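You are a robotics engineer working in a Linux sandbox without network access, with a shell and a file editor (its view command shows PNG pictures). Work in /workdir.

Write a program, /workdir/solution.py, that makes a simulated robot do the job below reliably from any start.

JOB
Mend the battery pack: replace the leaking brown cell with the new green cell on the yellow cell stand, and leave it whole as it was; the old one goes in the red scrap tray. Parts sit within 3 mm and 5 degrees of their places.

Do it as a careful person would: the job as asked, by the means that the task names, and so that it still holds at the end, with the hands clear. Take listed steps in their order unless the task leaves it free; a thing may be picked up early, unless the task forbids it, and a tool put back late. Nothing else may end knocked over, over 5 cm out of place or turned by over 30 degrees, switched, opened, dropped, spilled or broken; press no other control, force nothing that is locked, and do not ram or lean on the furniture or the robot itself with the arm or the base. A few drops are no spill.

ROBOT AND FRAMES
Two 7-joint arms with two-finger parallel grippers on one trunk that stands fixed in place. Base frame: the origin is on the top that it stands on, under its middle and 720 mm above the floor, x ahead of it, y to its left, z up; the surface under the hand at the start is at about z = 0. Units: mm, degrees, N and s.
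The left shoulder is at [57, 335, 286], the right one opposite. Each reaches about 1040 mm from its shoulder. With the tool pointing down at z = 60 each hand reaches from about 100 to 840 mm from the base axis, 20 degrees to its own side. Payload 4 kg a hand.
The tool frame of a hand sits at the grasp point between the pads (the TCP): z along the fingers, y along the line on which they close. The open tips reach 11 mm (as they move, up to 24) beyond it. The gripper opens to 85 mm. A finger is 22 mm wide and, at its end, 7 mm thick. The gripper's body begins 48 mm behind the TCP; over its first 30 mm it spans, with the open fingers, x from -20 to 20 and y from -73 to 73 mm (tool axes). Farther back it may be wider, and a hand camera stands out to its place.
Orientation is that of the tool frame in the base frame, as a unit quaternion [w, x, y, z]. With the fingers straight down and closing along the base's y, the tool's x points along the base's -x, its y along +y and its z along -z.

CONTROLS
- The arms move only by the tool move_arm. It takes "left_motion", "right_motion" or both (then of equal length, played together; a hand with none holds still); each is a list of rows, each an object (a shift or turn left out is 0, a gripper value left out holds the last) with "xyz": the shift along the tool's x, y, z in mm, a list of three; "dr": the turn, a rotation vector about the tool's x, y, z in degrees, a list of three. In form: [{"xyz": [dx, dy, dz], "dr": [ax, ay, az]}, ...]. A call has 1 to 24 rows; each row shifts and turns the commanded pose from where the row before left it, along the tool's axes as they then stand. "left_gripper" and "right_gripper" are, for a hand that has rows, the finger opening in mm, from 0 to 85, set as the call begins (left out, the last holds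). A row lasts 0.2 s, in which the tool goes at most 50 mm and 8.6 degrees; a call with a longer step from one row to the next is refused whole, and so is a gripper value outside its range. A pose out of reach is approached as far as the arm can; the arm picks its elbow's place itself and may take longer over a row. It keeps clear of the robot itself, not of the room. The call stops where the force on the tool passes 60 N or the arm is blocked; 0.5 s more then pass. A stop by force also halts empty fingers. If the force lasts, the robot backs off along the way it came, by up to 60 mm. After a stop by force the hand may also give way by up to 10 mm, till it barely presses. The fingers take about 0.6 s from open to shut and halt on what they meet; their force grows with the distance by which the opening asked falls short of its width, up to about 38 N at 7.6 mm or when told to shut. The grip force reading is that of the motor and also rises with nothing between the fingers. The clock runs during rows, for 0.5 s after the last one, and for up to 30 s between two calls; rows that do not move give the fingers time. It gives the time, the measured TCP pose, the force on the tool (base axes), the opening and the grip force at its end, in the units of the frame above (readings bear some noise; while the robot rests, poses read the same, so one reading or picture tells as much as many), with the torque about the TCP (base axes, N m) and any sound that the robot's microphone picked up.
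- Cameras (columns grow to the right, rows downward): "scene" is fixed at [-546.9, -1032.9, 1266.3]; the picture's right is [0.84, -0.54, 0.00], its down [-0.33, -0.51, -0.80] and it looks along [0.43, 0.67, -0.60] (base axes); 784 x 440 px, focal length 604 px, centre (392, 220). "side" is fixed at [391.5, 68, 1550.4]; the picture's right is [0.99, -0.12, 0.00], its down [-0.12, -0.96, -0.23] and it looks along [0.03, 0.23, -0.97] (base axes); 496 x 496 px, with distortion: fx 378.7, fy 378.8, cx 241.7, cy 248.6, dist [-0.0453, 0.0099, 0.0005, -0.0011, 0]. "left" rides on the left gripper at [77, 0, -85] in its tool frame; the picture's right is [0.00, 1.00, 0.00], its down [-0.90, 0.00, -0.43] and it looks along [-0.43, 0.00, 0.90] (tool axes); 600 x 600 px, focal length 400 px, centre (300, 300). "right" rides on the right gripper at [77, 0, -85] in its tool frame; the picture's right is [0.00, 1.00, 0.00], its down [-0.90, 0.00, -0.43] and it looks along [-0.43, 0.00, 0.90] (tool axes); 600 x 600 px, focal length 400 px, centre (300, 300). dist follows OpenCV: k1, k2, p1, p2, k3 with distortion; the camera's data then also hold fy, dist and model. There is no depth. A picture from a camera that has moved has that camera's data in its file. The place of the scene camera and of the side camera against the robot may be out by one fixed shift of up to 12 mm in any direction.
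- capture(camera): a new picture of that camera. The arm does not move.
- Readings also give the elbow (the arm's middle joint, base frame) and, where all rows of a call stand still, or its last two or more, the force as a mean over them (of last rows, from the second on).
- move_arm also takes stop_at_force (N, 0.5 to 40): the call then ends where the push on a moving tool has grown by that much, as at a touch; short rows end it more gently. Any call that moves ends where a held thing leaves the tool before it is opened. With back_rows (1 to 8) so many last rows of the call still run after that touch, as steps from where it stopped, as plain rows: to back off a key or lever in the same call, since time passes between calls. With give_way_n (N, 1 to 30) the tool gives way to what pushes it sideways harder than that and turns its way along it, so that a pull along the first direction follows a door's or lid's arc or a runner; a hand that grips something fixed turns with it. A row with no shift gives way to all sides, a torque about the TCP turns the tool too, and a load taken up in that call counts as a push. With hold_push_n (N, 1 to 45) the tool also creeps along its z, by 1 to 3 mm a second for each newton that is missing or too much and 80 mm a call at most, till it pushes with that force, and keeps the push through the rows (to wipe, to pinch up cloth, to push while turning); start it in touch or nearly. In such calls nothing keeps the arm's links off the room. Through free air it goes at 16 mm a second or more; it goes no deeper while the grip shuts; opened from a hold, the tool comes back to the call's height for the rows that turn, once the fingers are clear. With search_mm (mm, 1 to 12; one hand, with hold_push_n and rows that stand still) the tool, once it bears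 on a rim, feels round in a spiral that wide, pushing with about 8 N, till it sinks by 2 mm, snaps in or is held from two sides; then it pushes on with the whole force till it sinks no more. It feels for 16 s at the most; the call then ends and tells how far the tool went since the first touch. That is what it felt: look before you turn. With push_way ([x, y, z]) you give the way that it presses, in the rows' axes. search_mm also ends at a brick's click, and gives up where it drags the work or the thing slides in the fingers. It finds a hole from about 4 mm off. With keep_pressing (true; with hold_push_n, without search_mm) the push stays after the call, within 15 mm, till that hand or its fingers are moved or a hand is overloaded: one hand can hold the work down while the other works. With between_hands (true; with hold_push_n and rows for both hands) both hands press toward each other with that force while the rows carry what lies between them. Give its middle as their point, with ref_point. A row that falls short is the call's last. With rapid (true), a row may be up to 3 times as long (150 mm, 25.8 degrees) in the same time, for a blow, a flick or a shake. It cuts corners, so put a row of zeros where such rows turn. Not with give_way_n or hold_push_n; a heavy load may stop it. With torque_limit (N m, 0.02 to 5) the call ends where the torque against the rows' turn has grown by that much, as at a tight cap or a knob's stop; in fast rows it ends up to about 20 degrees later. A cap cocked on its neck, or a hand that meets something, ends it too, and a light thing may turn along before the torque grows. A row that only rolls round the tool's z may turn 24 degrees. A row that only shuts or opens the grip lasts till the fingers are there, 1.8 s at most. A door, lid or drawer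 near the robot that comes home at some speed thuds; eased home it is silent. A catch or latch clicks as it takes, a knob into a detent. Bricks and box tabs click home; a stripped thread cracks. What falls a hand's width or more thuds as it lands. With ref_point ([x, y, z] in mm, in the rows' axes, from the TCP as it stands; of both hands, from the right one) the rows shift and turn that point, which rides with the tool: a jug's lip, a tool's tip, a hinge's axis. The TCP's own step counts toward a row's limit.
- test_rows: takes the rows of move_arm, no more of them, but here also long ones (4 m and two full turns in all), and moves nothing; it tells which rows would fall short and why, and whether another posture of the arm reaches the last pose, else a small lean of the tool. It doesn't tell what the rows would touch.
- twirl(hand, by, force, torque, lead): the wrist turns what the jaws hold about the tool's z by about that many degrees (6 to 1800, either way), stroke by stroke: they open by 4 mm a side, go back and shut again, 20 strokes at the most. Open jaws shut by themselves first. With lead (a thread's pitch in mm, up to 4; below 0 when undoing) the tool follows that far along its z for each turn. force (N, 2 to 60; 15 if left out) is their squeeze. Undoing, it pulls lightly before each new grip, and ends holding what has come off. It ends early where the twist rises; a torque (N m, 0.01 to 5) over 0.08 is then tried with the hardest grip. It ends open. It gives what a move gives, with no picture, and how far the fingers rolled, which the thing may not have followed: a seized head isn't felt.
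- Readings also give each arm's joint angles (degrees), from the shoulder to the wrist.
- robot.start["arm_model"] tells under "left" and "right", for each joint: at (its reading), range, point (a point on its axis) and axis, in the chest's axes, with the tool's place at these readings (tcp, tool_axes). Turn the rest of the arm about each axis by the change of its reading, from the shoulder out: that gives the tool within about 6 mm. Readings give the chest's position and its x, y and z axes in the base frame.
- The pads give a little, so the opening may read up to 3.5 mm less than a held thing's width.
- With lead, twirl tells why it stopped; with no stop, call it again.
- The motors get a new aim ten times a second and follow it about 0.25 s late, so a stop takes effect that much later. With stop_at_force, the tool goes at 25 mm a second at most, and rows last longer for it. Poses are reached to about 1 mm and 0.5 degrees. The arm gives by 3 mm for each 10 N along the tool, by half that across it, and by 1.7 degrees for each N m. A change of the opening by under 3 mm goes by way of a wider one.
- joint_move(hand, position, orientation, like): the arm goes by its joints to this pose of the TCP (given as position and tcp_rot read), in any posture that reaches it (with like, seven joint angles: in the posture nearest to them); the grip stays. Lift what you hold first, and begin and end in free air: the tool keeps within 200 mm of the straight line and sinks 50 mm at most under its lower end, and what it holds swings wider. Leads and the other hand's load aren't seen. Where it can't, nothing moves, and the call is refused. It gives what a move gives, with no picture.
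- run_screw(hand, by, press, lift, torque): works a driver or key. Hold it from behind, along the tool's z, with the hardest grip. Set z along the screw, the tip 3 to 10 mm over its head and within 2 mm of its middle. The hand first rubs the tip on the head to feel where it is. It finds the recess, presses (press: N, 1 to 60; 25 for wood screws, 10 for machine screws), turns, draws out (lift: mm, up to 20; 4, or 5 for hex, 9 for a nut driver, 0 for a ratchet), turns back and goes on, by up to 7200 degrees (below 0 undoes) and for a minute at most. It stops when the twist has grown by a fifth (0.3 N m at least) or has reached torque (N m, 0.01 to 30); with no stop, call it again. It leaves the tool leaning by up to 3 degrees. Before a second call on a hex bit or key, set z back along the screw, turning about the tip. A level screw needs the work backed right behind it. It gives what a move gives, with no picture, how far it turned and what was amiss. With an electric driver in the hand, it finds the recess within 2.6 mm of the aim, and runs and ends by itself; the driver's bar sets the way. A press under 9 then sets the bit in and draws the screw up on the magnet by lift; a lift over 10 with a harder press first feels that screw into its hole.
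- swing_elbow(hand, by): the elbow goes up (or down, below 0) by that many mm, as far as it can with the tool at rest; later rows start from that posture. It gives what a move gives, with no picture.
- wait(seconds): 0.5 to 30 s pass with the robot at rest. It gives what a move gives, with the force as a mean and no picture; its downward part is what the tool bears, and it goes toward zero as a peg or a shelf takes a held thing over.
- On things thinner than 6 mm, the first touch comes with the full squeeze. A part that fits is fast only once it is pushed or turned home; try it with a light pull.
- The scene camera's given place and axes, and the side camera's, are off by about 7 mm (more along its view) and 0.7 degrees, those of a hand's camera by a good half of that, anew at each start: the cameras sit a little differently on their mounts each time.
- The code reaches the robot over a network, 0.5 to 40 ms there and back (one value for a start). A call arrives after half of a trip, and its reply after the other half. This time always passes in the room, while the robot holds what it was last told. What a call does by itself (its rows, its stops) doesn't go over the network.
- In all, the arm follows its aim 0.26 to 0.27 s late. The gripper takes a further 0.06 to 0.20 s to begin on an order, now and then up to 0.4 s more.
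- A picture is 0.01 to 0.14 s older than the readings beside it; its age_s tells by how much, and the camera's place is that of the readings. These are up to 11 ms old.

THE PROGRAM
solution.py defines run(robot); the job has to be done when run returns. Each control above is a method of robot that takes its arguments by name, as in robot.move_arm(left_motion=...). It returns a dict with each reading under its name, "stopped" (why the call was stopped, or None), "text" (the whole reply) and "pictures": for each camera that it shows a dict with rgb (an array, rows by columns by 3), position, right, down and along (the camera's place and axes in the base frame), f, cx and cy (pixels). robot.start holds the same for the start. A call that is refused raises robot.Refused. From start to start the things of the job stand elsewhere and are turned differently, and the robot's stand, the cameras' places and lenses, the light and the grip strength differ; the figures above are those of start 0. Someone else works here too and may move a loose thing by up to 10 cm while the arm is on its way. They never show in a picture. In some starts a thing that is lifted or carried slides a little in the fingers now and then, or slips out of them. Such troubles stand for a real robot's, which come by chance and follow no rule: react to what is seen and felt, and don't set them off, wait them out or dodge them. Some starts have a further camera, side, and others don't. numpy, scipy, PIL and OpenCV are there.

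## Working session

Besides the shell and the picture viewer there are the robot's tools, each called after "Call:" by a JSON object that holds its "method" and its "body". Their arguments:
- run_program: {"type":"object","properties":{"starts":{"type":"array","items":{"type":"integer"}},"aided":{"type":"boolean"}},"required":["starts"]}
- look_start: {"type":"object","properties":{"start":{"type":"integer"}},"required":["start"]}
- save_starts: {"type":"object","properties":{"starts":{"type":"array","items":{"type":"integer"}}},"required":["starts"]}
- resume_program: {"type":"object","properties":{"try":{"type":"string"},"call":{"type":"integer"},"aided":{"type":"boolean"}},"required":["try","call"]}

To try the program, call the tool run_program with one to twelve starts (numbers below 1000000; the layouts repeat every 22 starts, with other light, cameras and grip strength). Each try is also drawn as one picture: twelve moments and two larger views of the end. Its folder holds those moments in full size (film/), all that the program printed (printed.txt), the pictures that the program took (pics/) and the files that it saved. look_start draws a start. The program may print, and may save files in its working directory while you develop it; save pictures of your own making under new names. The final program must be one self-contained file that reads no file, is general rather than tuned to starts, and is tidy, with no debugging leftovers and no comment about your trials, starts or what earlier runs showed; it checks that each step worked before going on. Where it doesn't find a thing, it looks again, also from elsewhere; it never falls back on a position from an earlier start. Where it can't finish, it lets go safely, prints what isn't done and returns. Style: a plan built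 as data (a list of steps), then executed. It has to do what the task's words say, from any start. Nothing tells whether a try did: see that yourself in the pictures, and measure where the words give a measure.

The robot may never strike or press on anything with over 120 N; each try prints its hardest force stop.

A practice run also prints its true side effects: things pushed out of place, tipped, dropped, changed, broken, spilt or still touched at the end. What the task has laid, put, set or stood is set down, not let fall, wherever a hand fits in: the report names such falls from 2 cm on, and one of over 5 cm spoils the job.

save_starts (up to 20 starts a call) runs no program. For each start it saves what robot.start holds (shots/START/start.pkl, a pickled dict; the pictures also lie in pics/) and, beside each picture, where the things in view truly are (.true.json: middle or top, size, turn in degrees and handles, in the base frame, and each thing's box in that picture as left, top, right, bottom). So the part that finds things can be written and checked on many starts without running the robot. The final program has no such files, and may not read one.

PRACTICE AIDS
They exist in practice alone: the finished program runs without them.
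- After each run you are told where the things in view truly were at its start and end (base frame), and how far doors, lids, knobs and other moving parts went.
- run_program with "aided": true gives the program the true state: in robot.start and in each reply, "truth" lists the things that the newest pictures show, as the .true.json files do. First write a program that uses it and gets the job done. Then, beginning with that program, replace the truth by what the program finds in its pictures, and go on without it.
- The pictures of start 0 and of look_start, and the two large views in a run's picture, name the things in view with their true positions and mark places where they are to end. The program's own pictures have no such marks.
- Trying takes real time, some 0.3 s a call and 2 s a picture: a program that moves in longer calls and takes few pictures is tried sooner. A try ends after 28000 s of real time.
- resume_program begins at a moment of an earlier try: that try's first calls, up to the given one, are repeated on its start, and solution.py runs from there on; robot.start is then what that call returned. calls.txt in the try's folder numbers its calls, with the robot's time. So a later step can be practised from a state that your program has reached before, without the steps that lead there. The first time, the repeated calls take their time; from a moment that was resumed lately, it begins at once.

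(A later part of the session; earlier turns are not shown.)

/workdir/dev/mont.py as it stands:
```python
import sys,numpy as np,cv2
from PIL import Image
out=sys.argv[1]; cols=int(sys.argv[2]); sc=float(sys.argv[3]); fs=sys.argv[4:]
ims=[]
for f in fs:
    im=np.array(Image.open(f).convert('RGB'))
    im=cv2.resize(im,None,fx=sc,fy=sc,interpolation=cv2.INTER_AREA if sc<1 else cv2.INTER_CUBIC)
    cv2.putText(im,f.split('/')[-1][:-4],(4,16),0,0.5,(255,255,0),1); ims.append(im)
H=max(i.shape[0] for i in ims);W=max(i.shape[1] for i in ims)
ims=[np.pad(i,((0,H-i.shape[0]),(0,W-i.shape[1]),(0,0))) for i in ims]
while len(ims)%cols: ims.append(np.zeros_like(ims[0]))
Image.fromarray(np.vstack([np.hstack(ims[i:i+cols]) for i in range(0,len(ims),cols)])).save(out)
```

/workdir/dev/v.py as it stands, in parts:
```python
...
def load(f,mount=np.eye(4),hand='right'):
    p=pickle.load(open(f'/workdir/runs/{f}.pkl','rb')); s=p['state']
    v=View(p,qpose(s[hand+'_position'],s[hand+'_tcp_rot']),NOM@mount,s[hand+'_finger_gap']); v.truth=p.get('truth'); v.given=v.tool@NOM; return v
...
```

```bash
cd /workdir; cat src/p5_job.py
```

```text
# ---------------------------------------------------------------- grasps and places

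def hung(yaw, lean=0.0, roll=0.0):
    """Fingers down, the camera towards the yaw; the hand leans that way by lean, and to its left by roll."""
    return turn(z=yaw + 180) @ turn(y=-lean) @ turn(x=roll) @ FINGERS_DOWN


def pinch(lean, floor, middle):
    """A leaning tool whose finger tips stay above floor, and whose pads cross the z axis at the height middle."""
    tips = floor + 11 * abs(np.sin(np.radians(lean)))
    return shift(z=middle) @ hung(0, lean) @ shift(z=(middle - tips) / np.cos(np.radians(lean)) - 24)


def is_lying(pose):
    return abs(pose[2, 2]) < 0.7


def grasps(thing, yaws):
    """Ways to take the thing, as (cost, tool poses); all poses of one way hold it alike."""
    if thing.name == 'cover':
        ways = [(abs(lean) / 5 + abs(x) / 5, [flat(x, 0, yaw) @ pinch(lean, 33, 48)])
                for yaw in (0, 180) for lean in (0, -12, 12, -24, 24, -36) for x in (0, -20, 20, -36, 36)]
    elif thing.name == 'board':
        ways = [(abs(lean) / 2, [turn(z=yaw) @ pinch(lean, 4.5, 10)]) for yaw in (0, 180) for lean in (0, -12, 12, 24)]
    elif not is_lying(thing.pose):
        ways = [(abs(lean) / 5, [turn(z=yaw) @ pinch(lean, 39 - abs(lean) / 6, 55) for yaw in yaws])
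                for lean in (0, -13, 13, -25, 25)]
    else:
        level = inv(thing.pose) @ flat(*place(thing.pose, [(0, 0, 42)])[0, :2], yaw_of(thing.pose @ turn(y=-90)))
        ways = [(abs(lean) / 8, [level @ turn(z=yaw) @ pinch(lean, 2, 9)])
                for yaw in (0, 180) for lean in (0, -20, 20, -35, 35, -45, 45, -55, 55)]
    return [(cost, thing.pose @ np.array(poses)) for cost, poses in ways]


def held_as(thing, hold):
    """A cell is round, so its frame is spun till its y lies along the line on which the fingers close."""
    return hold @ turn(z=np.degrees(np.arctan2(-hold[1, 0], hold[1, 1]))) if 'cell' in thing.name else hold


def nose_presses(pack):
    """Poses of a shut hand whose tips just touch the nose of the pack, with their costs."""
    poses, costs = [], []
    for yaw, lean, roll in itertools.product(range(-90, 91, 30), (20, 32, 44, 56), range(0, 360, 45)):
        tool = hung(yaw, lean) @ turn(z=roll)
        corners = place(tool, lattice((-11, -7, 24), (11, 7, 24)))
        lowest = corners[corners[:, 2] < corners[:, 2].min() + 1].mean(0)
        poses.append(pack.pose @ NOSE_TOP @ shift(*-lowest) @ tool)
        costs.append(lean ** 2 / 200 + abs(yaw) / 20)
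    return np.array(poses), np.array(costs)


def tray_places(tray):
    """Poses for a cell on the floor of the tray, the flatter the cheaper."""
    poses, costs = [], []
    for yaw, x, side in itertools.product((0, 20, 40, 140, 160, 180, 200, 220, 320, 340), (0, -9, 9), (0, 180)):
        spot = tray.pose @ flat(x, 0, yaw, TRAY_FLOOR)
        for tilt in (90, 80, 70, 62):
            poses.append(spot @ shift(x=-CELL_LENGTH / 2) @ turn(y=tilt) @ shift(x=-9) @ turn(z=side))
            costs.append((90 - tilt) / 3 + abs(x) / 4 + 6 * abs(np.sin(np.radians(yaw))))
        poses.append(spot @ turn(z=side / 2))
        costs.append(50 + abs(x) / 4)
    return np.array(poses), np.array(costs)


# ---------------------------------------------------------------- the job

BENCH = (-70, -400), (520, 420)
BEYOND_BENCH = [box(np.eye(4), (-500, -900, 0), (900, -420, 200)), box(np.eye(4), (-500, 470, 0), (900, 900, 200)),
                box(np.eye(4), (600, -900, 0), (900, 900, 200)), box(np.eye(4), (-900, -900, 0), (-180, 900, 900))]
UNSEEN = [box(np.eye(4), (-70, -420, 0), (600, 470, 110)), box(np.eye(4), (280, -250, 0), (600, 470, 280))]
LOOKOUTS = [(190, 70, 180), (220, -160, 180), (230, 190, 90), (130, -60, 100), (330, -220, 0)]    # x, y, yaw
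RESTS = {'left': (380, 640, 400), 'right': (380, -430, 380)}
ON_TABLE = np.array([20, 20, 0, 0, 0, 20.0])
IN_FINGERS = np.array([5, 0.3, 5, 0.3, 6, 0.3])
MOUNT_SLACK = np.array([3, 3, 3, 0.4, 0.4, 0.4])
GRID = 5
HOVER = 45
OVER_PACK = 92


class Job:
    def __init__(self, robot):
        self.things = make_things()
        self.left, self.right = Hand(robot, 'left', self.obstacles), Hand(robot, 'right', self.obstacles)
        self.left.other, self.right.other = self.right, self.left
        self.grid = np.dstack(np.meshgrid(*[np.arange(a, b, GRID) for a, b in zip(*BENCH)], 0.0, indexing='ij'))
        self.bare = np.zeros(self.grid.shape[:2], bool)
        self.surveyed = False
        self.seats = {'cover': COVER_SEAT, 'board': BOARD_SEAT}

    def obstacles(self):
        known = [thing for thing in self.things.values() if thing.pose is not None]
        solids = [box(thing.pose, *block) for thing in known for block in thing.blocks]
        return solids + BEYOND_BENCH + ([] if self.surveyed else UNSEEN)

    # ---- finding things

    def match(self, thing, view, pose):
        return fit([view], thing.patches, pose, shift(*pose[:3, 3]), ON_TABLE)

    def sight(self, thing, view):
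        """Finds the thing in the picture, where it should be or else elsewhere. Tells whether it is there."""
        match = None if thing.pose is None else self.match(thing, view, thing.pose)
        if match is None or match.share < 0.7:
            others = [other for other in self.things.values() if other is not thing and other.pose is not None
                      and thing.colours[0] in other.colours]
            usable = view.free & view.paint([lattice((*BENCH[0], 0), (*BENCH[1], 0), 30)])
            usable &= ~view.paint([place(other.pose, other.points(20)) for other in others])
            matches = [self.match(thing, view, pose) for pose in view.guesses(thing, usable)]
            match = max(matches + [match] * (match is not None), key=lambda m: m.count * m.share, default=None)
        if match is None or match.share < 0.5 or match.count < 20:
            return False
        thing.pose = match.pose
        return True

    def views_of(self, point, distance, yaw, aside=0.0):
        """Tool poses that show the point in the upper half of the picture, with their costs."""
        poses, costs = [], []
        for swivel, lean, roll, more in itertools.product((0, -20, 20, -45, 45), (0, -12, -25), (0, -15, 15), (1, 1.25)):
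            tool = hung(yaw + swivel, lean, roll)
            seen = place(tool @ self.right.mount, [np.multiply((aside, -0.15, 1), distance * more)])[0]
            poses.append(shift(*(point - seen)) @ tool)
            costs.append(abs(swivel) / 5 + abs(lean + 12) / 6 + abs(roll) / 3 + (more - 1) * 30)
        return np.array(poses), np.array(costs)

    def lookouts(self):
        """Pictures of the bench from high up, one after the other."""
        for x, y, yaw in LOOKOUTS:
            poses, costs = self.views_of((x, y, 0), 500, yaw)
            view = self.right.look_at(lattice((x - 100, y - 100, 0), (x + 100, y + 100, 0), 50), poses, costs)
            self.bare |= view.read(view.maps['table'] * view.free, view.project(self.grid)) > 0.5
            yield view

    def close_up(self, thing, distance=190, yaw=None, aside=0.0):
        points = place(thing.pose, thing.points(20))
        if yaw is None:
            yaw = yaw_of(self.right.pose)
        return self.right.look_at(points, *self.views_of(points.mean(0), distance, yaw, aside))

    def find(self, thing):
        if thing.pose is None and not any(self.sight(thing, view) for view in self.lookouts()):
            raise Trouble(f'the {thing.name} is nowhere to be seen')

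    def refind(self, thing, view):
        """Brings the pose of the thing up to date; forgets it if the picture does not show the thing."""
        if not self.sight(thing, view):
            thing.pose = None
            raise Trouble(f'the {thing.name} is not where it was')

    def check_hold(self, hand, view):
        """Measures how the load sits in the fingers, then leaves it out of the picture."""
        matches = []
        for x, z, tilt in [(0, 0, 0), (0, 7, 0), (-6, 3, 0), (6, 3, 0), (0, 3, -9), (0, 3, 9), (0, 14, 0)]:
            pose = view.tool @ shift(x, 0, z) @ turn(y=tilt) @ hand.hold
            matches.append(fit([view], hand.load.patches, pose, view.tool, IN_FINGERS))
            if matches[0].share > 0.7:
                break
        match = max(matches, key=lambda m: m.count * m.share)
        if match.share > 0.45:
            hand.hold = held_as(hand.load, inv(view.tool) @ match.pose)
        view.hide(hand.load, view.tool @ hand.hold)

    def free_places(self, thing, rests, near):
        """Poses for the thing on bare table, with their costs: roomy and near ones are cheap."""
        spots = self.grid[::5, ::5][self.bare[::5, ::5]]
        poses = np.array([shift(*spot) @ rest for spot in spots for rest in rests])
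        points = place(poses, thing.points(25))
        cells = ((points[..., :2] - BENCH[0]) / GRID).round().astype(int).clip(0, np.array(self.bare.shape) - 1)
        around = cv2.distanceTransform(np.pad(self.bare, 1).astype(np.uint8), cv2.DIST_L2, 5)[1:-1, 1:-1] * GRID
        room = np.minimum(around[cells[..., 0], cells[..., 1]], nearest(self.obstacles() + TRUNK, points)).min(1)
        costs = (70 - room).clip(0) / 2 + norm(poses[:, :2, 3] - near[:2, 3], axis=1) / 25
        costs += (280 - norm(poses[:, :2, 3] - self.right.arm.shoulder[:2], axis=1)).clip(0) / 3
        cheapest = [number for number in np.argsort(costs) if room[number] > 20][:90]
        if not cheapest:
            raise Trouble(f'there is no free place for the {thing.name}')
        return poses[cheapest], costs[cheapest]

    # ---- moving things

    def plan_grasp(self, thing, goals, goal_costs, rise, yaws):
        """The best grasp from which one of the goals can be reached, as a tool pose and a posture above it."""
        hand, gap, best = self.right, opening(thing), (-np.inf, None, None)
        for cost, poses in grasps(thing, yaws):
            score, number, posture = hand.best(descents(poses, rise), cost, gap)
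            if score + 60 - np.min(goal_costs) > best[0]:
                hold = held_as(thing, inv(poses[number]) @ thing.pose)
                score += max(hand.options(descents(goals @ inv(hold), HOVER), goal_costs, gap)[0], default=-np.inf)
                best = max(best, (score, poses[number], posture), key=lambda item: item[0])
        return best[1:]

    def pick(self, thing, goals, goal_costs, seat=None):
        """Takes the thing from the table, or from its seat in the case, so that it can go to one of the goals."""
        hand, base = self.right, thing if seat is None else self.things['case']
        rise = HOVER if seat is None else max(HOVER, OVER_PACK - seat[2, 3])
        for _ in range(4):
            self.find(base)
            believed = base.pose
            thing.pose = base.pose if seat is None else base.pose @ seat
            grasp, posture = self.plan_grasp(thing, goals, goal_costs, rise, range(0, 360, 20 if seat is None else 180))
            if grasp is None:
                raise Unreachable(f'the {thing.name} cannot be taken to its place')
            hand.fingers(opening(thing))
            hand.travel(posture)
            self.refind(base, hand.look())
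            grasp = base.pose @ inv(believed) @ grasp
            distance, angle = apart(hand.pose, above(grasp, rise))
            if distance < 8 and angle < 8:
                thing.pose = base.pose if seat is None else base.pose @ seat
                self.take(hand, thing, grasp)
                hand.line(above(grasp, rise), 4)
                return
        raise Trouble(f'the {thing.name} does not stay in its place')

    def take(self, hand, thing, grasp):
        hand.line(above(grasp, hand.pose[2, 3] - grasp[2, 3]))
        if hand.feel(grasp, 4, 5):
            raise Trouble(f'the fingers met something on their way to the {thing.name}')
        hand.grasp(thing)
        hand.hold = held_as(thing, hand.hold)

    def put(self, hand, goals, costs):
        """Sets the load down at the best of the goals."""
        thing = hand.load
        goal = goals[hand.approach(descents(goals @ inv(hand.hold), HOVER), costs, opening(thing), 'its place')]
        self.check_hold(hand, hand.look())
        down = goal @ inv(hand.hold)
        hand.line(above(down, HOVER))
        if not hand.feel(above(down, 10), 4) and not hand.feel(above(down, -8), 1.5):
            raise Trouble(f'the {thing.name} did not touch down')
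        if hand.pose[2, 3] > down[2, 3] + 8:
            raise Trouble(f'something is in the way of the {thing.name}')
        hand.release()
        thing.pose = goal
        hand.line(above(hand.aim, HOVER))

    def rest(self, hand):
        poses = np.array([shift(*RESTS[hand.side]) @ hung(yaw) for yaw in range(0, 360, 30)])
        hand.approach(poses[:, None], 0, hand.gap, 'its resting place')

    # ---- the steps

    def get_ready(self):
        for hand in (self.left, self.right):
            hand.fingers(85)
            hand.line(above(hand.aim, max(0, 380 - hand.aim[2, 3])), 25)
        self.rest(self.left)

    def survey(self):
        wanted = [self.things[name] for name in ('leaflet', 'pack', 'tray', 'new cell', 'stand')]
        for number, view in enumerate(self.lookouts()):
            for thing in wanted:
                if thing.pose is None:
                    self.sight(thing, view)
            if number and all(thing.pose is not None for thing in wanted):
                break
        missing = [thing.name for thing in wanted[:4] if thing.pose is None]
        if missing:
            raise Trouble('not found: ' + ', '.join(missing))
        self.surveyed = True

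    def calibrate(self):
        """Finds how the right camera sits on its hand, from pictures of the pack taken all round."""
        pack, views = self.things['pack'], []
        self.find(pack)
        bearing = np.degrees(np.arctan2(*(pack.pose[:2, 3] - self.right.arm.shoulder[:2])[::-1]))
        for distance, yaw, aside in ((260, 90, -0.3), (260, 90, 0.3), (190, 15, 0), (240, -60, 0.3), (240, -60, -0.3)):
            views.append(self.close_up(pack, distance, bearing + yaw, aside))
            self.refind(pack, views[-1])
        match = fit(views, pack.patches, pack.pose, pack.pose, ON_TABLE, MOUNT_SLACK, (24, 12, 6, 4, 3))
        if match.share < 0.65:
            raise Trouble('the pictures of the pack do not agree')
        pack.pose, self.right.mount = match.pose, self.right.mount @ match.mount

    def plan_opening(self):
        """Which hand pulls the cover and which holds the nose down, each with its pose and posture."""
        pack, cover = self.things['pack'], self.things['cover']
        cover.pose = pack.pose @ COVER_SEAT
        pulls = grasps(cover, None)
        pull_poses, pull_costs = np.array([poses[0] for _, poses in pulls]), np.array([cost for cost, _ in pulls])
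        press_poses, press_costs = nose_presses(pack)
        cover.pose, rise, gap = None, OVER_PACK - COVER_SEAT[2, 3], opening(cover)
        lifted = box(pack.pose @ COVER_SEAT, (-73, -21, 0), (73, 21, 62 + rise))
        best = (-np.inf, None, None)
        for puller, holder, crossing in ((self.left, self.right, 0), (self.right, self.left, 15)):
            pulling = puller.options(descents(pull_poses, rise), pull_costs + crossing, gap, alone=True)
            scores, numbers, postures = holder.options(descents(above(press_poses, 8), 20), press_costs, 0, alone=True)
            if not len(scores):
                continue
            low = holder.arm.follow(postures, press_poses[numbers])[0]
            centres, radii = holder.arm.spheres(np.vstack([postures, low]), 0)
            cover_room = (lifted(centres) - radii).min(1)
            for score, number, posture in zip(*pulling):
                if score + scores[0] + 37 < best[0]:
                    break
                q = puller.arm.follow([posture] * 2, descents(pull_poses[[number]], rise)[0])[0]
                spheres, sizes = puller.arm.spheres(q, gap)
                room = balls(spheres.reshape(-1, 3), np.tile(sizes + sizes.clip(0, 50) / 5, 2))(centres) - radii
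                room = np.minimum(room.min(1), cover_room * 2).reshape(2, -1).min(0)
                totals = np.where(room > 5, score + scores + 1.5 * room.clip(0, 25), -np.inf)
                choice = totals.argmax()
                if totals[choice] > best[0]:
                    best = (totals[choice], (puller, pull_poses[number], posture),
                            (holder, press_poses[numbers[choice]], postures[choice]))
        if best[1] is None:
            raise Trouble('the hands cannot both get at the pack')
        return best[1:]

    def pull_cover(self):
        pack, case, cover = (self.things[name] for name in ('pack', 'case', 'cover'))
        self.rest(self.left)
        self.find(pack)
        self.refind(pack, self.close_up(pack))
        (puller, pull, pull_posture), (holder, press, press_posture) = self.plan_opening()
        puller.fingers(opening(cover))
        holder.fingers(0)
        for hand in (self.right, self.left):
            hand.travel(pull_posture if hand is puller else press_posture)
        believed = pack.pose
        self.refind(pack, puller.look())
        if max(apart(believed, pack.pose)) > 9:
            raise Trouble('the pack has been moved')
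        pack.pose, cover.pose = believed, believed @ COVER_SEAT
        self.take(puller, cover, pull)
        if not holder.feel(above(press, -8), 2, 5) or holder.pose[2, 3] > press[2, 3] + 5:
            raise Trouble('the holding hand missed the nose')
        holder.rows([{'xyz': [0, 0, 0]}] * 3, hold_push_n=15, push_way=(-holder.pose[2, :3]).tolist(), keep_pressing=True)
        holder.aim = holder.pose
        if puller.feel(above(pull, 12), 1, 30) or puller.force[2] < -2.5:
            raise Trouble('the cover does not come off')
        case.pose, pack.pose = pack.pose, None
        puller.line(above(pull, OVER_PACK - COVER_SEAT[2, 3]), 4)
        holder.line(above(holder.aim, 30), 5)
        self.rest(holder)

    def set_cover_aside(self):
        cover = self.things['cover']
        for hand in (self.left, self.right):
            if hand.load is cover:
                self.put(hand, *self.free_places(cover, turned(np.eye(4), 30), hand.pose))
        self.rest(self.left)
        self.right.fingers(85)

    def set_board_aside(self):
        board, case = self.things['board'], self.things['case']
        self.find(case)
        places = self.free_places(board, turned(np.eye(4), 30), case.pose)
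        if not self.right.load:
            self.pick(board, *places, BOARD_SEAT)
        self.put(self.right, *places)

    def spot_old_cell(self):
        case = self.things['case']
        self.find(case)
        view = self.close_up(case, 190, yaw_of(case.pose) + 180)
        self.refind(case, view)
        rims = np.array([view.project(place(case.pose @ well, drum(8.4, 64.5))) for well in WELLS])
        brown = view.read(view.maps['brown'] - view.maps['green'], rims).mean(1)
        if np.sort(brown)[-1] < np.sort(brown)[-2] + 0.3:
            raise Trouble('no single cell looks brown')
        self.seats['old cell'] = self.seats['new cell'] = WELLS[brown.argmax()]

    def scrap_old_cell(self):
        cell, tray = self.things['old cell'], self.things['tray']
        self.find(tray)
        if not self.right.load:
            self.pick(cell, *tray_places(tray), self.seats['old cell'])
        self.put(self.right, *tray_places(tray))

    def handy_places(self, cell):
        """Places to lay the cell from which a leaning hand can take it up."""
        poses, costs = self.free_places(cell, turned(LYING, 30), cell.pose)
        grip = inv(LYING) @ shift(x=42 - CELL_LENGTH / 2) @ pinch(45, 2, 9)
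        scores, numbers, _ = self.right.options(descents(poses @ grip, HOVER), costs, opening(cell))
        numbers, first = np.unique(numbers, return_index=True)
        both = np.concatenate([poses[numbers], poses[numbers] @ turn(z=180)])
        return both, np.tile(60 - scores[first], 2)

    def stand_new_cell(self):
        cell = self.things['new cell']
        for _ in range(4):
            if not self.right.load:
                self.find(cell)
                if not is_lying(cell.pose):
                    return
                places = self.free_places(cell, turned(np.eye(4), 30), cell.pose)
                try:
                    self.pick(cell, *places)
                except Unreachable:
                    places = self.handy_places(cell)
                    self.pick(cell, *places)
            self.put(self.right, *places)
        raise Trouble('the new cell does not stand')

    def seat_poses(self, thing):
        case = self.things['case']
        self.find(case)
        return np.array([case.pose @ self.seats[thing.name] @ turn(z=yaw) for yaw in (0, 180)[:1 + ('cell' in thing.name)]])

    def fit_in(self, name):
        thing, case, hand = self.things[name], self.things['case'], self.right
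        rise = OVER_PACK - self.seats[name][2, 3]
        if not hand.load:
            self.pick(thing, self.seat_poses(thing), 0)
        _, side, _ = hand.best(descents(self.seat_poses(thing) @ inv(hand.hold), rise), 0, opening(thing))
        if side is None:
            raise Trouble(f'the {name} cannot be brought to its seat')
        hover = above(self.seat_poses(thing)[side] @ inv(hand.hold), rise)
        offsets = np.array(list(itertools.product((-30, 0, 30, 60), (-90, -70, -50, 50, 70, 90), (10, 40))))
        poses = np.array([shift(*(flat(0, 0, yaw_of(hover))[:3, :3] @ offset)) @ hover for offset in offsets])
        view = hand.look_at(place(case.pose, case.points(15)), poses, norm(offsets, axis=1) / 8)
        self.check_hold(hand, view)
        self.refind(case, view)
        seated = self.seat_poses(thing)[side] @ inv(hand.hold)
        hand.approach(descents(seated[None], rise), 0, opening(thing), f'the seat of the {name}')
        hand.line(above(seated, rise))
        hand.feel(above(seated, -3))
        if hand.pose[2, 3] > seated[2, 3] + 2:
            raise Trouble(f'the {name} stuck {hand.pose[2, 3] - seated[2, 3]:.0f} mm above its seat')
        hand.release()
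        thing.pose = None
        hand.line(above(hand.aim, HOVER))

    def withdraw(self):
        self.rest(self.right)

    def recover(self):
        for hand in (self.right, self.left):
            if hand.pose[2, 3] < 200:
                hand.straight(above(hand.aim, 200 - hand.pose[2, 3]), 4, stop_at_force=15)


PLAN = [
    ('raise the hands', Job.get_ready),
    ('find the things on the bench', Job.survey),
    ('calibrate the hand camera', Job.calibrate),
    ('pull the cover off', Job.pull_cover),
    ('set the cover aside', Job.set_cover_aside),
    ('set the contact board aside', Job.set_board_aside),
    ('find the leaking cell', Job.spot_old_cell),
    ('put the leaking cell in the scrap tray', Job.scrap_old_cell),
    ('stand the new cell upright', Job.stand_new_cell),
    ('fit the new cell', Job.fit_in, 'new cell'),
    ('fit the contact board', Job.fit_in, 'board'),
    ('fit the cover', Job.fit_in, 'cover'),
    ('take the hands away', Job.withdraw),
]
TRIES = 3


def run(robot):
    job = Job(robot)
    for number, (title, step, *arguments) in enumerate(PLAN):
        for _ in range(TRIES):
            try:
                step(job, *arguments)
                break
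            except Trouble as trouble:
                print(f'{title}: {trouble}')
                job.recover()
        else:
            print('Not done: ' + '; '.join(title for title, *_ in PLAN[number:]))
            return
    print('The pack is mended.')
```

```bash
cd /workdir; cat dev/dbg.py dev/fake.py dev/v.py dev/build.sh; cat runs/016_start0/printed.txt; ls runs/016_start0 runs/016_start0/*/ | head -80
```

```text
# ======== development only
import pickle, time as _time
np.set_printoptions(precision=1, suppress=True, linewidth=200)
_N = {'pack': 'pack cover', 'case': 'battery pack case', 'cover': 'pack cover', 'board': 'blue contact board', 'tray': 'red scrap tray',
      'stand': 'yellow cell stand', 'leaflet': 'leaflet', 'new cell': 'green cell', 'old cell': 'brown'}
_C = {'pack': (0, 0, 61), 'case': (17.5, 0, 39), 'cover': (0, 0, 31), 'board': (0, 0, 7), 'tray': (0, 0, 3), 'stand': (0, 0, 10),
      'leaflet': (24, 0, 162.5), 'new cell': (0, 0, 32.5), 'old cell': (0, 0, 32.5)}
_S = dict(n=0, truth=None, t=0)
def _ps(T): return np.r_[T[:3, 3], turn_of(T)]
def _err(thing, pose):
    c = place(pose, [_C[thing.name]])[0]
    ts = [t for t in _S['truth'] or [] if _N[thing.name] in t['name'] and ('centre' in t or 'top' in t)]
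    if not ts: return f'{c} yaw {yaw_of(pose):.1f}'
    t = min(ts, key=lambda t: norm(np.array(t.get('centre', t.get('top'))) - c))
    return f"{c} err {c - t.get('centre', t.get('top'))} yaw {yaw_of(pose):.1f}/{t.get('yaw')} tilt {np.degrees(np.arccos(min(1, pose[2, 2]))):.1f}/{t.get('tilt')}"
def _look(self):
    r = self.robot.capture(camera=self.side); p = r['pictures'][self.side]; _S['truth'] = r.get('truth'); _S['n'] += 1
    job = _S['job']
    pickle.dump(dict(picture=p, tool=self.pose, mount=self.mount, gap=self.gap, truth=r.get('truth'), side=self.side, load=self.load and self.load.name, hold=self.hold,
                     poses={k: t.pose for k, t in job.things.items()}), open(f"look_{_S['n']:02d}.pkl", 'wb'))
    return View(p, self.pose, self.mount, self.gap)
Hand.look = _look
_sight = Job.sight
def sight(self, thing, view, *a, **k):
    ok = _sight(self, thing, view, *a, **k)
    m = self.match(thing, view, thing.pose) if ok else None
    print(f"  #{_S['n']} {thing.name}", f'{m.share:.2f} n{m.count} ' + _err(thing, thing.pose) if ok else 'NOT SEEN'); return ok
Job.sight = sight
_ch = Job.check_hold
def check_hold(self, hand, view):
    h0 = hand.hold; free = view.free.copy(); _ch(self, hand, view); f2 = view.free; view.free = free
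    m = fit([view], hand.load.patches, view.tool @ hand.hold, view.tool, IN_FINGERS); view.free = f2
    print(f"  #{_S['n']} held {hand.load.name} {m.share:.2f} n{m.count} d", _ps(hand.hold @ inv(h0)), _err(hand.load, view.tool @ hand.hold))
Job.check_hold = check_hold
_call = Hand.call
def call(self, control, **k):
    try: _call(self, control, **k)
    finally:
        L = self.reply; _S['t'] = L['time']
        extra = [l[:130] for l in L['text'].split('\n') if l.startswith(('heard', 'out of', 'warn')) or 'reach' in l]
        if L['stopped'] or extra:
            print(f"   t{L['time']:.0f} {self.side} {self.pose[:3, 3]} F{self.force} gap {self.gap}", ('touch' if 'as was asked' in L['stopped'] else L['stopped'][:200]) if L['stopped'] else '', *extra)
Hand.call = call
_grasp = Hand.grasp
def grasp(self, thing):
    _grasp(self, thing); print(f'   grasp {self.side} {thing.name} gap {self.gap} tcp {self.pose[:3, 3]} lean {np.degrees(np.arccos(-self.pose[2, 2])):.0f} F{self.force}')
Hand.grasp = grasp
_init = Job.__init__
def init(self, robot): _init(self, robot); _S['job'] = self
Job.__init__ = init
def _wrap(title, step):
    def f(job, *a):
        print(f"== {title} t{_S['t']:.0f}"); m = job.right.mount; step(job, *a)
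        if job.right.mount is not m: print('  mount', _ps(inv(m) @ job.right.mount).round(2).tolist(), _err(job.things['pack'], job.things['pack'].pose))
    return f
PLAN = [(t, _wrap(t, s), *a) for t, s, *a in PLAN]
import pickle,json,glob,sys,time,os
os.environ['OMP_NUM_THREADS']='1'; os.environ['OPENBLAS_NUM_THREADS']='1'
exec(''.join(open(f'/workdir/src/{f}').read() for f in sorted(os.listdir('/workdir/src')) if f.endswith('.py')))
np.set_printoptions(precision=0,suppress=True,linewidth=200)
def layout(i):
    T={}
    for f in glob.glob(f'/workdir/shots/{i}/pics/*.true.json'):
        for t in json.load(open(f))['things']: T[t['name']]=t
    c=lambda n:(T[n].get('centre') or T[n]['top'])[:2]
    P={'pack':flat(*c('pack cover'),T['battery pack case']['yaw']),'tray':flat(*c('red scrap tray'),T['red scrap tray']['yaw'])}
    P['stand']=flat(*c('yellow cell stand'),T['yellow cell stand']['yaw']) if 'yellow cell stand' in T else flat(180,-125,0)
    P['leaflet']=flat(*c('leaflet'),T['leaflet']['yaw']+90)@shift(x=-96.5)@turn(y=27.5)
    g=T['green cell']; P['new cell']=flat(*c('green cell'),g['yaw']+FLIP)@(LYING if g['tilt']>45 else np.eye(4))
    return P
FLIP=int(os.environ.get('FLIP',0))
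class Fake:
    class Refused(Exception): pass
    def __init__(s,i):
        s.start=pickle.load(open(f'/workdir/shots/{i}/start.pkl','rb')); s.arm={h:Arm(s.start,h) for h in('left','right')}
        s.q={h:np.array(s.start[h+'_joint angles']) for h in s.arm}; s.gap=dict(left=85,right=85); s.t=0; s.calls=0; s.pics=0; s.want=None; s.hops=0
    def pose(s,h): return s.arm[h].forward(s.q[h][None])[0][0]
    def reply(s,stopped=None):
        r=dict(stopped=stopped,text='heard: pop snap',time=s.t); s.calls+=1
        for h in s.arm:
            T=s.pose(h); x,y,z,w=Rotation.from_matrix(T[:3,:3]).as_quat()
            r.update({h+'_position':T[:3,3],h+'_tcp_rot':[w,x,y,z],h+'_joint angles':s.q[h],h+'_finger_gap':s.gap[h],h+'_ft_force':[0,0,0]})
        return r
    def joint_move(s,hand,position,orientation,like):
        s.t+=.7+np.abs(np.array(like)-s.q[hand]).max()/20; s.q[hand]=np.array(like); s.hops+=1; return s.reply()
    def move_arm(s,**k):
        h='left' if 'left_motion' in k else 'right'; T=s.pose(h)
        if h+'_gripper' in k: s.gap[h]=k[h+'_gripper'] or s.want or 0
        for r in k[h+'_motion']:
            T=T@shift(*r['xyz'])@turn(*r.get('dr',(0,0,0))); s.q[h]=s.arm[h].follow(s.q[h][None],T[None])[0][0]; s.t+=.2
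        s.t+=.5
        if s.arm[h].room(s.q[h])<0: print('LIMIT',h,s.q[h])
        return s.reply()
class FV(Camera):
    def __init__(s,*a):
        super().__init__(*a); s.maps={}
def harness(i,verbose=False,upto=None):
    R=Fake(i); P=layout(i); job=Job(R); log=[]
    def look(s): R.pics+=1; return FV(s.picture,s.pose,s.mount,s.gap)
    Hand.look=look
    def sight(s,thing,view):
        if thing.pose is None: thing.pose=P[thing.name]
        return True
    Job.sight=sight; Job.check_hold=lambda s,h,v:None
    def lookouts(s):
        for x,y,yaw in LOOKOUTS:
            poses,costs=s.views_of((x,y,0),500,yaw); v=s.right.look_at(lattice((x-100,y-100,0),(x+100,y+100,0),50),poses,costs)
            m=v.free&~v.paint([place(p,s.things[n].points(30)) for n,p in P.items()]+[drum(55,0,286,x=60)+(0,y,0) for y in(-330,330)])
            s.bare|=(v.read(m,v.project(s.grid))>.5)&(s.grid[...,1]>-370); yield v
    Job.lookouts=lookouts
    g=globals(); g['fit']=lambda views,patches,pose,*a,**k:Match(pose,np.eye(4),1,100)
    def spot(s): s.close_up(s.things['case'],190,yaw_of(s.things['case'].pose)+180); s.seats['old cell']=s.seats['new cell']=WELLS[int(os.environ.get('WELL',3))]
    def feel(s,goal,step=2,force=3.5):
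        stop={-8:8,-3:3}; fn=sys._getframe(1).f_code.co_name
        up=8 if (fn=='put' and step<2) or (fn=='pull_cover' and force==5) else 3 if fn in('fit_in','lower_into') else 0
        s.line(above(goal,up),step); return up>0
    Hand.feel=feel
    if not hasattr(Hand,'_grasp'): Hand._grasp=Hand.grasp; Hand._release=Hand.release; Job._po=Job.plan_opening
    def lean(T): return round(np.degrees(np.arccos(min(1,-T[2,2]))))
    def grasp(s,t):
        R.want=t.width; Hand._grasp(s,t); R.want=None; log.append(f"{s.side[0]}^{t.name}:{lean(s.pose)}")
    def release(s):
        t=s.load; Hand._release(s); log.append(f"v{t.pose[:2,3].round().astype(int)}l{lean(s.pose)}t{round(np.degrees(np.arccos(min(1,t.pose[2,2]))))}")
    def po(s):
        a,b=Job._po(s); log.append(f'hold l{lean(b[1])} gapH{min((balls(*[x[0] if k==0 else x for k,x in enumerate(a[0].arm.spheres(a[0].arm.follow([a[2]],a[1][None])[0],66))])(b[0].arm.spheres(b[2][None],0)[0])-b[0].arm.spheres(b[2][None],0)[1]).ravel()):.0f}'); return a,b
    Hand.grasp=grasp; Hand.release=release; Job.plan_opening=po
    t0=time.time()
    for title,step,*a in PLAN[:upto]:
        t=time.time(); tt=R.t
        if step.__name__=='spot_old_cell': step=spot
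        if step.__name__ in SKIP: continue
        try: step(job,*a)
        except Trouble as e: log.append(f'!!! {title}: {e}'); break
        if verbose: print(f'{title}: cpu {time.time()-t:.1f} sim {R.t-tt:.0f}')
    print(i,f'cpu{time.time()-t0:.0f} sim{R.t:.0f} calls{R.calls} pics{R.pics}',' '.join(log),flush=True); return job
SKIP=set()
if __name__=='__main__':
    for i in sys.argv[1:]: harness(int(i),len(sys.argv)==2)
import pickle,json,glob,sys,time
exec(''.join(open(f'/workdir/src/{f}').read() for f in ('p0_head.py','p1_geo.py','p2_things.py','p3_vision.py')))
from PIL import Image
np.set_printoptions(precision=2,suppress=True,linewidth=200)
def qpose(p,q):
    T=shift(*p); T[:3,:3]=Rotation.from_quat([q[1],q[2],q[3],q[0]]).as_matrix(); return T
from scipy.optimize import least_squares
NOM=shift(77,0,-85); NOM[:3,:3]=Rotation.from_matrix(np.array([[0,1,0],[-.9025,0,-.4308],[-.4308,0,.9025]]).T).as_matrix()
def load(f,mount=np.eye(4),hand='right'):
    p=pickle.load(open(f'/workdir/runs/{f}.pkl','rb')); s=p['state']
    v=View(p,qpose(s[hand+'_position'],s[hand+'_tcp_rot']),NOM@mount,s[hand+'_finger_gap']); v.truth=p.get('truth'); v.given=v.tool@NOM; return v
def overlay(v,patches=None,pose=None,sc=2,reach=3,crop=True,gain=1.3):
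    im=cv2.resize((v.rgb*gain).clip(0,255).astype(np.uint8),None,fx=sc,fy=sc,interpolation=cv2.INTER_CUBIC)
    cs=cv2.findContours(cv2.resize(v.free.astype(np.uint8),None,fx=sc,fy=sc),cv2.RETR_LIST,cv2.CHAIN_APPROX_NONE)[0]; cv2.drawContours(im,cs,-1,(0,255,255),1)
    if patches is None: return im
    E=v.edges(patches,pose,reach); P=v.project(place(pose,E[:,:3]))
    for p,e in zip(P,E):
        m=((p-e[5:7])*e[3:5]).sum()
        c=(255,0,0) if e[7]==0 else (0,255,0) if abs(m)<1 else (255,255,0)
        cv2.circle(im,tuple((((p+.5)*sc-.5)*16).astype(int)),12,c,-1,cv2.LINE_AA,4)
    if crop and len(P):
        lo=((P.min(0)-15)*sc).clip(0).astype(int);hi=((P.max(0)+15)*sc).astype(int); im=im[lo[1]:hi[1],lo[0]:hi[0]]
    return im
def save(ims,cols=3,out='/workdir/dev/m.png'):
    rows=[]
    for i in range(0,len(ims),cols):
        H=max(x.shape[0] for x in ims[i:i+cols]); rows.append(np.hstack([np.pad(x,((0,H-x.shape[0]),(0,4),(0,0))) for x in ims[i:i+cols]]))
    W=max(r.shape[1] for r in rows); Image.fromarray(np.vstack([np.pad(r,((0,4),(0,W-r.shape[1]),(0,0))) for r in rows])).save(out)
PAL=dict(purple=(200,0,200),red=(255,0,0),brown=(150,80,0),yellow=(255,255,0),green=(0,255,0),blue=(0,0,255),table=(120,110,80),paper=(220,220,220),dark=(50,50,70))
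def classes(v):
    im=np.zeros(v.rgb.shape,np.uint8)
    for k in ['dark','table','paper','purple','red','brown','yellow','green','blue']: im[v.maps[k]>.5]=PAL[k]
    im[~v.free]//=2; im[~v.free]+=np.array([0,40,40],np.uint8); return im
def ps(T): return np.r_[T[:3,3],turn_of(T)]
ON=np.array([20,20,0,0,0,20.])
#!/bin/bash
# build.sh [extra dev files]
cd /workdir; cat src/p0_head.py src/p1_geo.py src/p2_things.py src/p3_vision.py src/p4_motion.py src/p5_job.py "$@" > solution.py
== raise the hands t0
== find the things on the bench t10
  #1 leaflet NOT SEEN
  #1 pack 0.95 n228 [149.7  64.3  61. ] err [-5.3 -0.7  0. ] yaw -106.6/-106.0 tilt 0.0/0
  #1 tray 1.00 n120 [  53.8 -171.3    3. ] err [-6.2 -1.3 -0. ] yaw 89.5/-90.0 tilt 0.0/None
  #1 new cell NOT SEEN
  #1 stand 1.00 n60 [ 174.5 -126.5   10. ] err [-5.5 -1.5 -0. ] yaw 89.8/-90.0 tilt 0.0/0
  #2 leaflet 0.72 n56 [391.7 160.2 133.1] yaw 176.4
  #2 new cell 0.57 n24 [259.4  58.9   9. ] err [ 11.4  17.9 -24. ] yaw 48.4/-26.0 tilt 90.0/0
== calibrate the hand camera t15
  #3 pack 0.80 n309 [149.7  63.   61. ] err [-5.3 -2.   0. ] yaw -106.4/-106.0 tilt 0.0/0
  #4 pack 0.76 n334 [150.1  65.2  61. ] err [-4.9  0.2  0. ] yaw -106.4/-106.0 tilt 0.0/0
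  #5 pack 0.72 n149 [156.8  67.   61. ] err [1.8 2.  0. ] yaw 73.7/-106.0 tilt 0.0/0
  #6 pack 0.95 n340 [158.4  66.   61. ] err [3.4 1.  0. ] yaw -106.4/-106.0 tilt 0.0/0
  #7 pack 0.93 n404 [158.7  66.   61. ] err [3.7 1.  0. ] yaw -106.6/-106.0 tilt 0.0/0
  mount [0.21, 3.58, 2.83, -0.11, 0.06, -0.22] [154.4  64.5  61. ] err [-0.6 -0.5  0. ] yaw -106.2/-106.0 tilt 0.0/0
== pull the cover off t39
  #8 pack 0.97 n311 [154.3  64.7  61. ] err [-0.7 -0.3  0. ] yaw -106.3/-106.0 tilt 0.0/0
pull the cover off: the hands cannot both get at the pack
== pull the cover off t47
  #9 pack 0.97 n311 [154.5  64.5  61. ] err [-0.5 -0.5 -0. ] yaw -106.3/-106.0 tilt 0.0/0
pull the cover off: the hands cannot both get at the pack
== pull the cover off t54
  #10 pack 0.97 n309 [154.2  64.6  61. ] err [-0.8 -0.4 -0. ] yaw -106.3/-106.0 tilt 0.0/0
pull the cover off: the hands cannot both get at the pack
Not done: pull the cover off; set the cover aside; set the contact board aside; find the leaking cell; put the leaking cell in the scrap tray; stand the new cell upright; fit the new cell; fit the contact board; fit the cover; take the hands away
runs/016_start0:
calls.txt
film
film.png
look_01.pkl
look_02.pkl
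look_03.pkl
look_04.pkl
look_05.pkl
look_06.pkl
look_07.pkl
look_08.pkl
look_09.pkl
look_10.pkl
pics
printed.txt
solution.py

runs/016_start0/film/:
00_0s.png
01_7s.png
02_15s.png
03_21s.png
04_26s.png
05_32s.png
06_32s.png
07_38s.png
08_47s.png
09_54s.png
10_62s.png
11_62s.png

runs/016_start0/pics/:
000_left.json
000_left.png
000_right.json
000_right.png
000_scene.json
000_scene.png
000_side.json
000_side.png
009_right.json
009_right.png
012_right.json
012_right.png
015_right.json
015_right.png
018_right.json
018_right.png
024_right.json
024_right.png
027_right.json
027_right.png
031_right.json
031_right.png
035_right.json
035_right.png
040_right.json
040_right.png
045_right.json
045_right.png
```

View /workdir/start0/pics/000_scene.png

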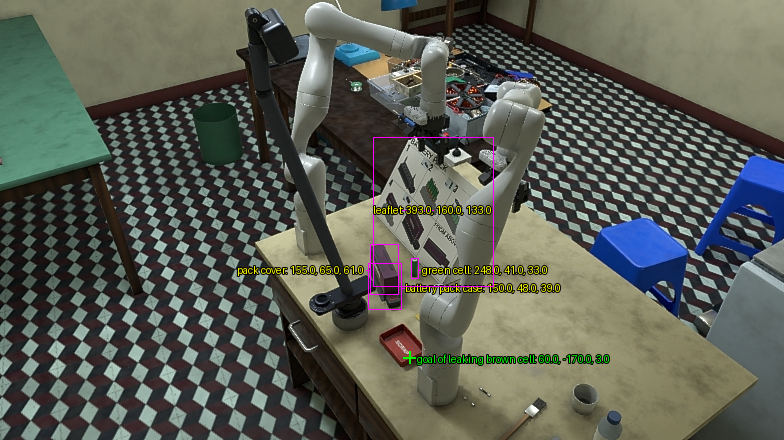

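```bash
cd /workdir; python dev/mont.py dev/m.png 2 1 runs/016_start0/pics/009_right.png runs/016_start0/pics/012_right.png runs/016_start0/pics/015_right.png runs/016_start0/pics/024_right.png; python - <<'E'
import json,glob
for i in range(22):
    T={}
    for f in glob.glob(f'/workdir/shots/{i}/pics/*.true.json'):
        for t in json.load(open(f))['things']: T[t['name']]=t
    g=lambda n:(T[n].get('centre') or T[n]['top'])[:2]+[T[n]['yaw']] if n in T else None
    print(i,'leaf',g('leaflet'),'pack',g('pack cover')[:2],T['battery pack case']['yaw'],'cell',g('green cell'),T['green cell']['tilt'],'tray',g('red scrap tray'),'stand',g('yellow cell stand'))
print(list(T))
E
```

```text
0 leaf [393.0, 160.0, -93.0] pack [155.0, 65.0] -106.0 cell [248.0, 41.0, -26.0] 0 tray [60.0, -170.0, -90.0] stand [180.0, -125.0, -90.0]
1 leaf [396.0, 69.0, -88.0] pack [132.0, 31.0] -111.0 cell [242.0, -5.0, 158.0] 0 tray [60.0, -170.0, -90.0] stand [180.0, -125.0, -90.0]
2 leaf [401.0, 191.0, -95.0] pack [159.0, 125.0] -45.0 cell [285.0, -137.0, -153.0] 90 tray [60.0, -170.0, -90.0] stand [233.0, -94.0, -61.0]
3 leaf [400.0, 99.0, -90.0] pack [174.0, 187.0] -88.0 cell [209.0, -7.0, -6.0] 0 tray [60.0, -170.0, -90.0] stand [180.0, -125.0, -90.0]
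4 leaf [383.0, 181.0, -84.0] pack [99.0, 217.0] -15.0 cell [124.0, -107.0, -178.0] 0 tray [129.0, 7.0, 95.0] stand [180.0, -125.0, -90.0]
5 leaf [393.0, 188.0, -78.0] pack [121.0, 61.0] -88.0 cell [153.0, -203.0, -57.0] 0 tray [60.0, -170.0, -90.0] stand [180.0, -125.0, -90.0]
6 leaf [408.0, 66.0, -91.0] pack [95.0, 202.0] -20.0 cell [120.0, -105.0, -9.0] 0 tray [168.0, 29.0, 172.0] stand [180.0, -125.0, -90.0]
7 leaf [363.0, 210.0, -86.0] pack [190.0, 143.0] -97.0 cell [202.0, -196.0, -131.0] 0 tray [60.0, -170.0, -90.0] stand [180.0, -125.0, -90.0]
8 leaf [406.0, 78.0, -108.0] pack [132.0, 72.0] -45.0 cell [101.0, 212.0, -91.0] 0 tray [60.0, -170.0, -90.0] stand [180.0, -125.0, -90.0]
9 leaf [383.0, 78.0, -87.0] pack [152.0, 170.0] -40.0 cell [217.0, -28.0, -65.0] 0 tray [60.0, -170.0, -90.0] stand [180.0, -125.0, -90.0]
10 leaf [359.0, 84.0, -94.0] pack [126.0, 192.0] -128.0 cell [193.0, 14.0, 151.0] 0 tray [60.0, -170.0, -90.0] stand [180.0, -125.0, -90.0]
11 leaf [391.0, 116.0, -80.0] pack [201.0, 58.0] -99.0 cell [100.0, 148.0, 27.0] 0 tray [60.0, -170.0, -90.0] stand [180.0, -125.0, -90.0]
12 leaf [326.0, 136.0, -91.0] pack [145.0, 127.0] -73.0 cell [103.0, -68.0, -108.0] 90 tray [60.0, -170.0, -90.0] stand [157.0, -112.0, -111.0]
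13 leaf [389.0, 172.0, -103.0] pack [161.0, 41.0] -126.0 cell [322.0, -89.0, 21.0] 0 tray [60.0, -170.0, -90.0] stand [180.0, -125.0, -90.0]
14 leaf [311.0, 147.0, -97.0] pack [108.0, 111.0] -78.0 cell [177.0, -189.0, 112.0] 0 tray [60.0, -170.0, -90.0] stand [180.0, -125.0, -90.0]
15 leaf [392.0, 91.0, -87.0] pack [154.0, 204.0] -35.0 cell [182.0, 85.0, 146.0] 0 tray [60.0, -170.0, -90.0] stand [180.0, -125.0, -90.0]
16 leaf [402.0, 186.0, -87.0] pack [118.0, 160.0] -175.0 cell [234.0, 111.0, -27.0] 0 tray [60.0, -170.0, -90.0] stand [180.0, -125.0, -90.0]
17 leaf [351.0, 135.0, -85.0] pack [132.0, 174.0] -109.0 cell [160.0, 3.0, -153.0] 0 tray [60.0, -170.0, -90.0] stand [180.0, -125.0, -90.0]
18 leaf [400.0, 130.0, -103.0] pack [126.0, 46.0] -54.0 cell [171.0, -214.0, -25.0] 0 tray [60.0, -170.0, -90.0] stand None
19 leaf [402.0, 101.0, -81.0] pack [202.0, 52.0] -94.0 cell [219.0, 166.0, -70.0] 0 tray [60.0, -170.0, -90.0] stand [180.0, -125.0, -90.0]
20 leaf [399.0, 87.0, -84.0] pack [141.0, 143.0] -83.0 cell [217.0, -34.0, 70.0] 0 tray [60.0, -170.0, -90.0] stand [180.0, -125.0, -90.0]
21 leaf [353.0, 186.0, -88.0] pack [198.0, 189.0] -94.0 cell [99.0, 68.0, 54.0] 0 tray [60.0, -170.0, -90.0] stand [180.0, -125.0, -90.0]
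['battery pack case', 'green cell', 'pack cover', 'red scrap tray', 'leaflet', 'yellow cell stand', 'soldering station switch', 'soldering station plug', 'soldering heat dial', 'soldering station']
```

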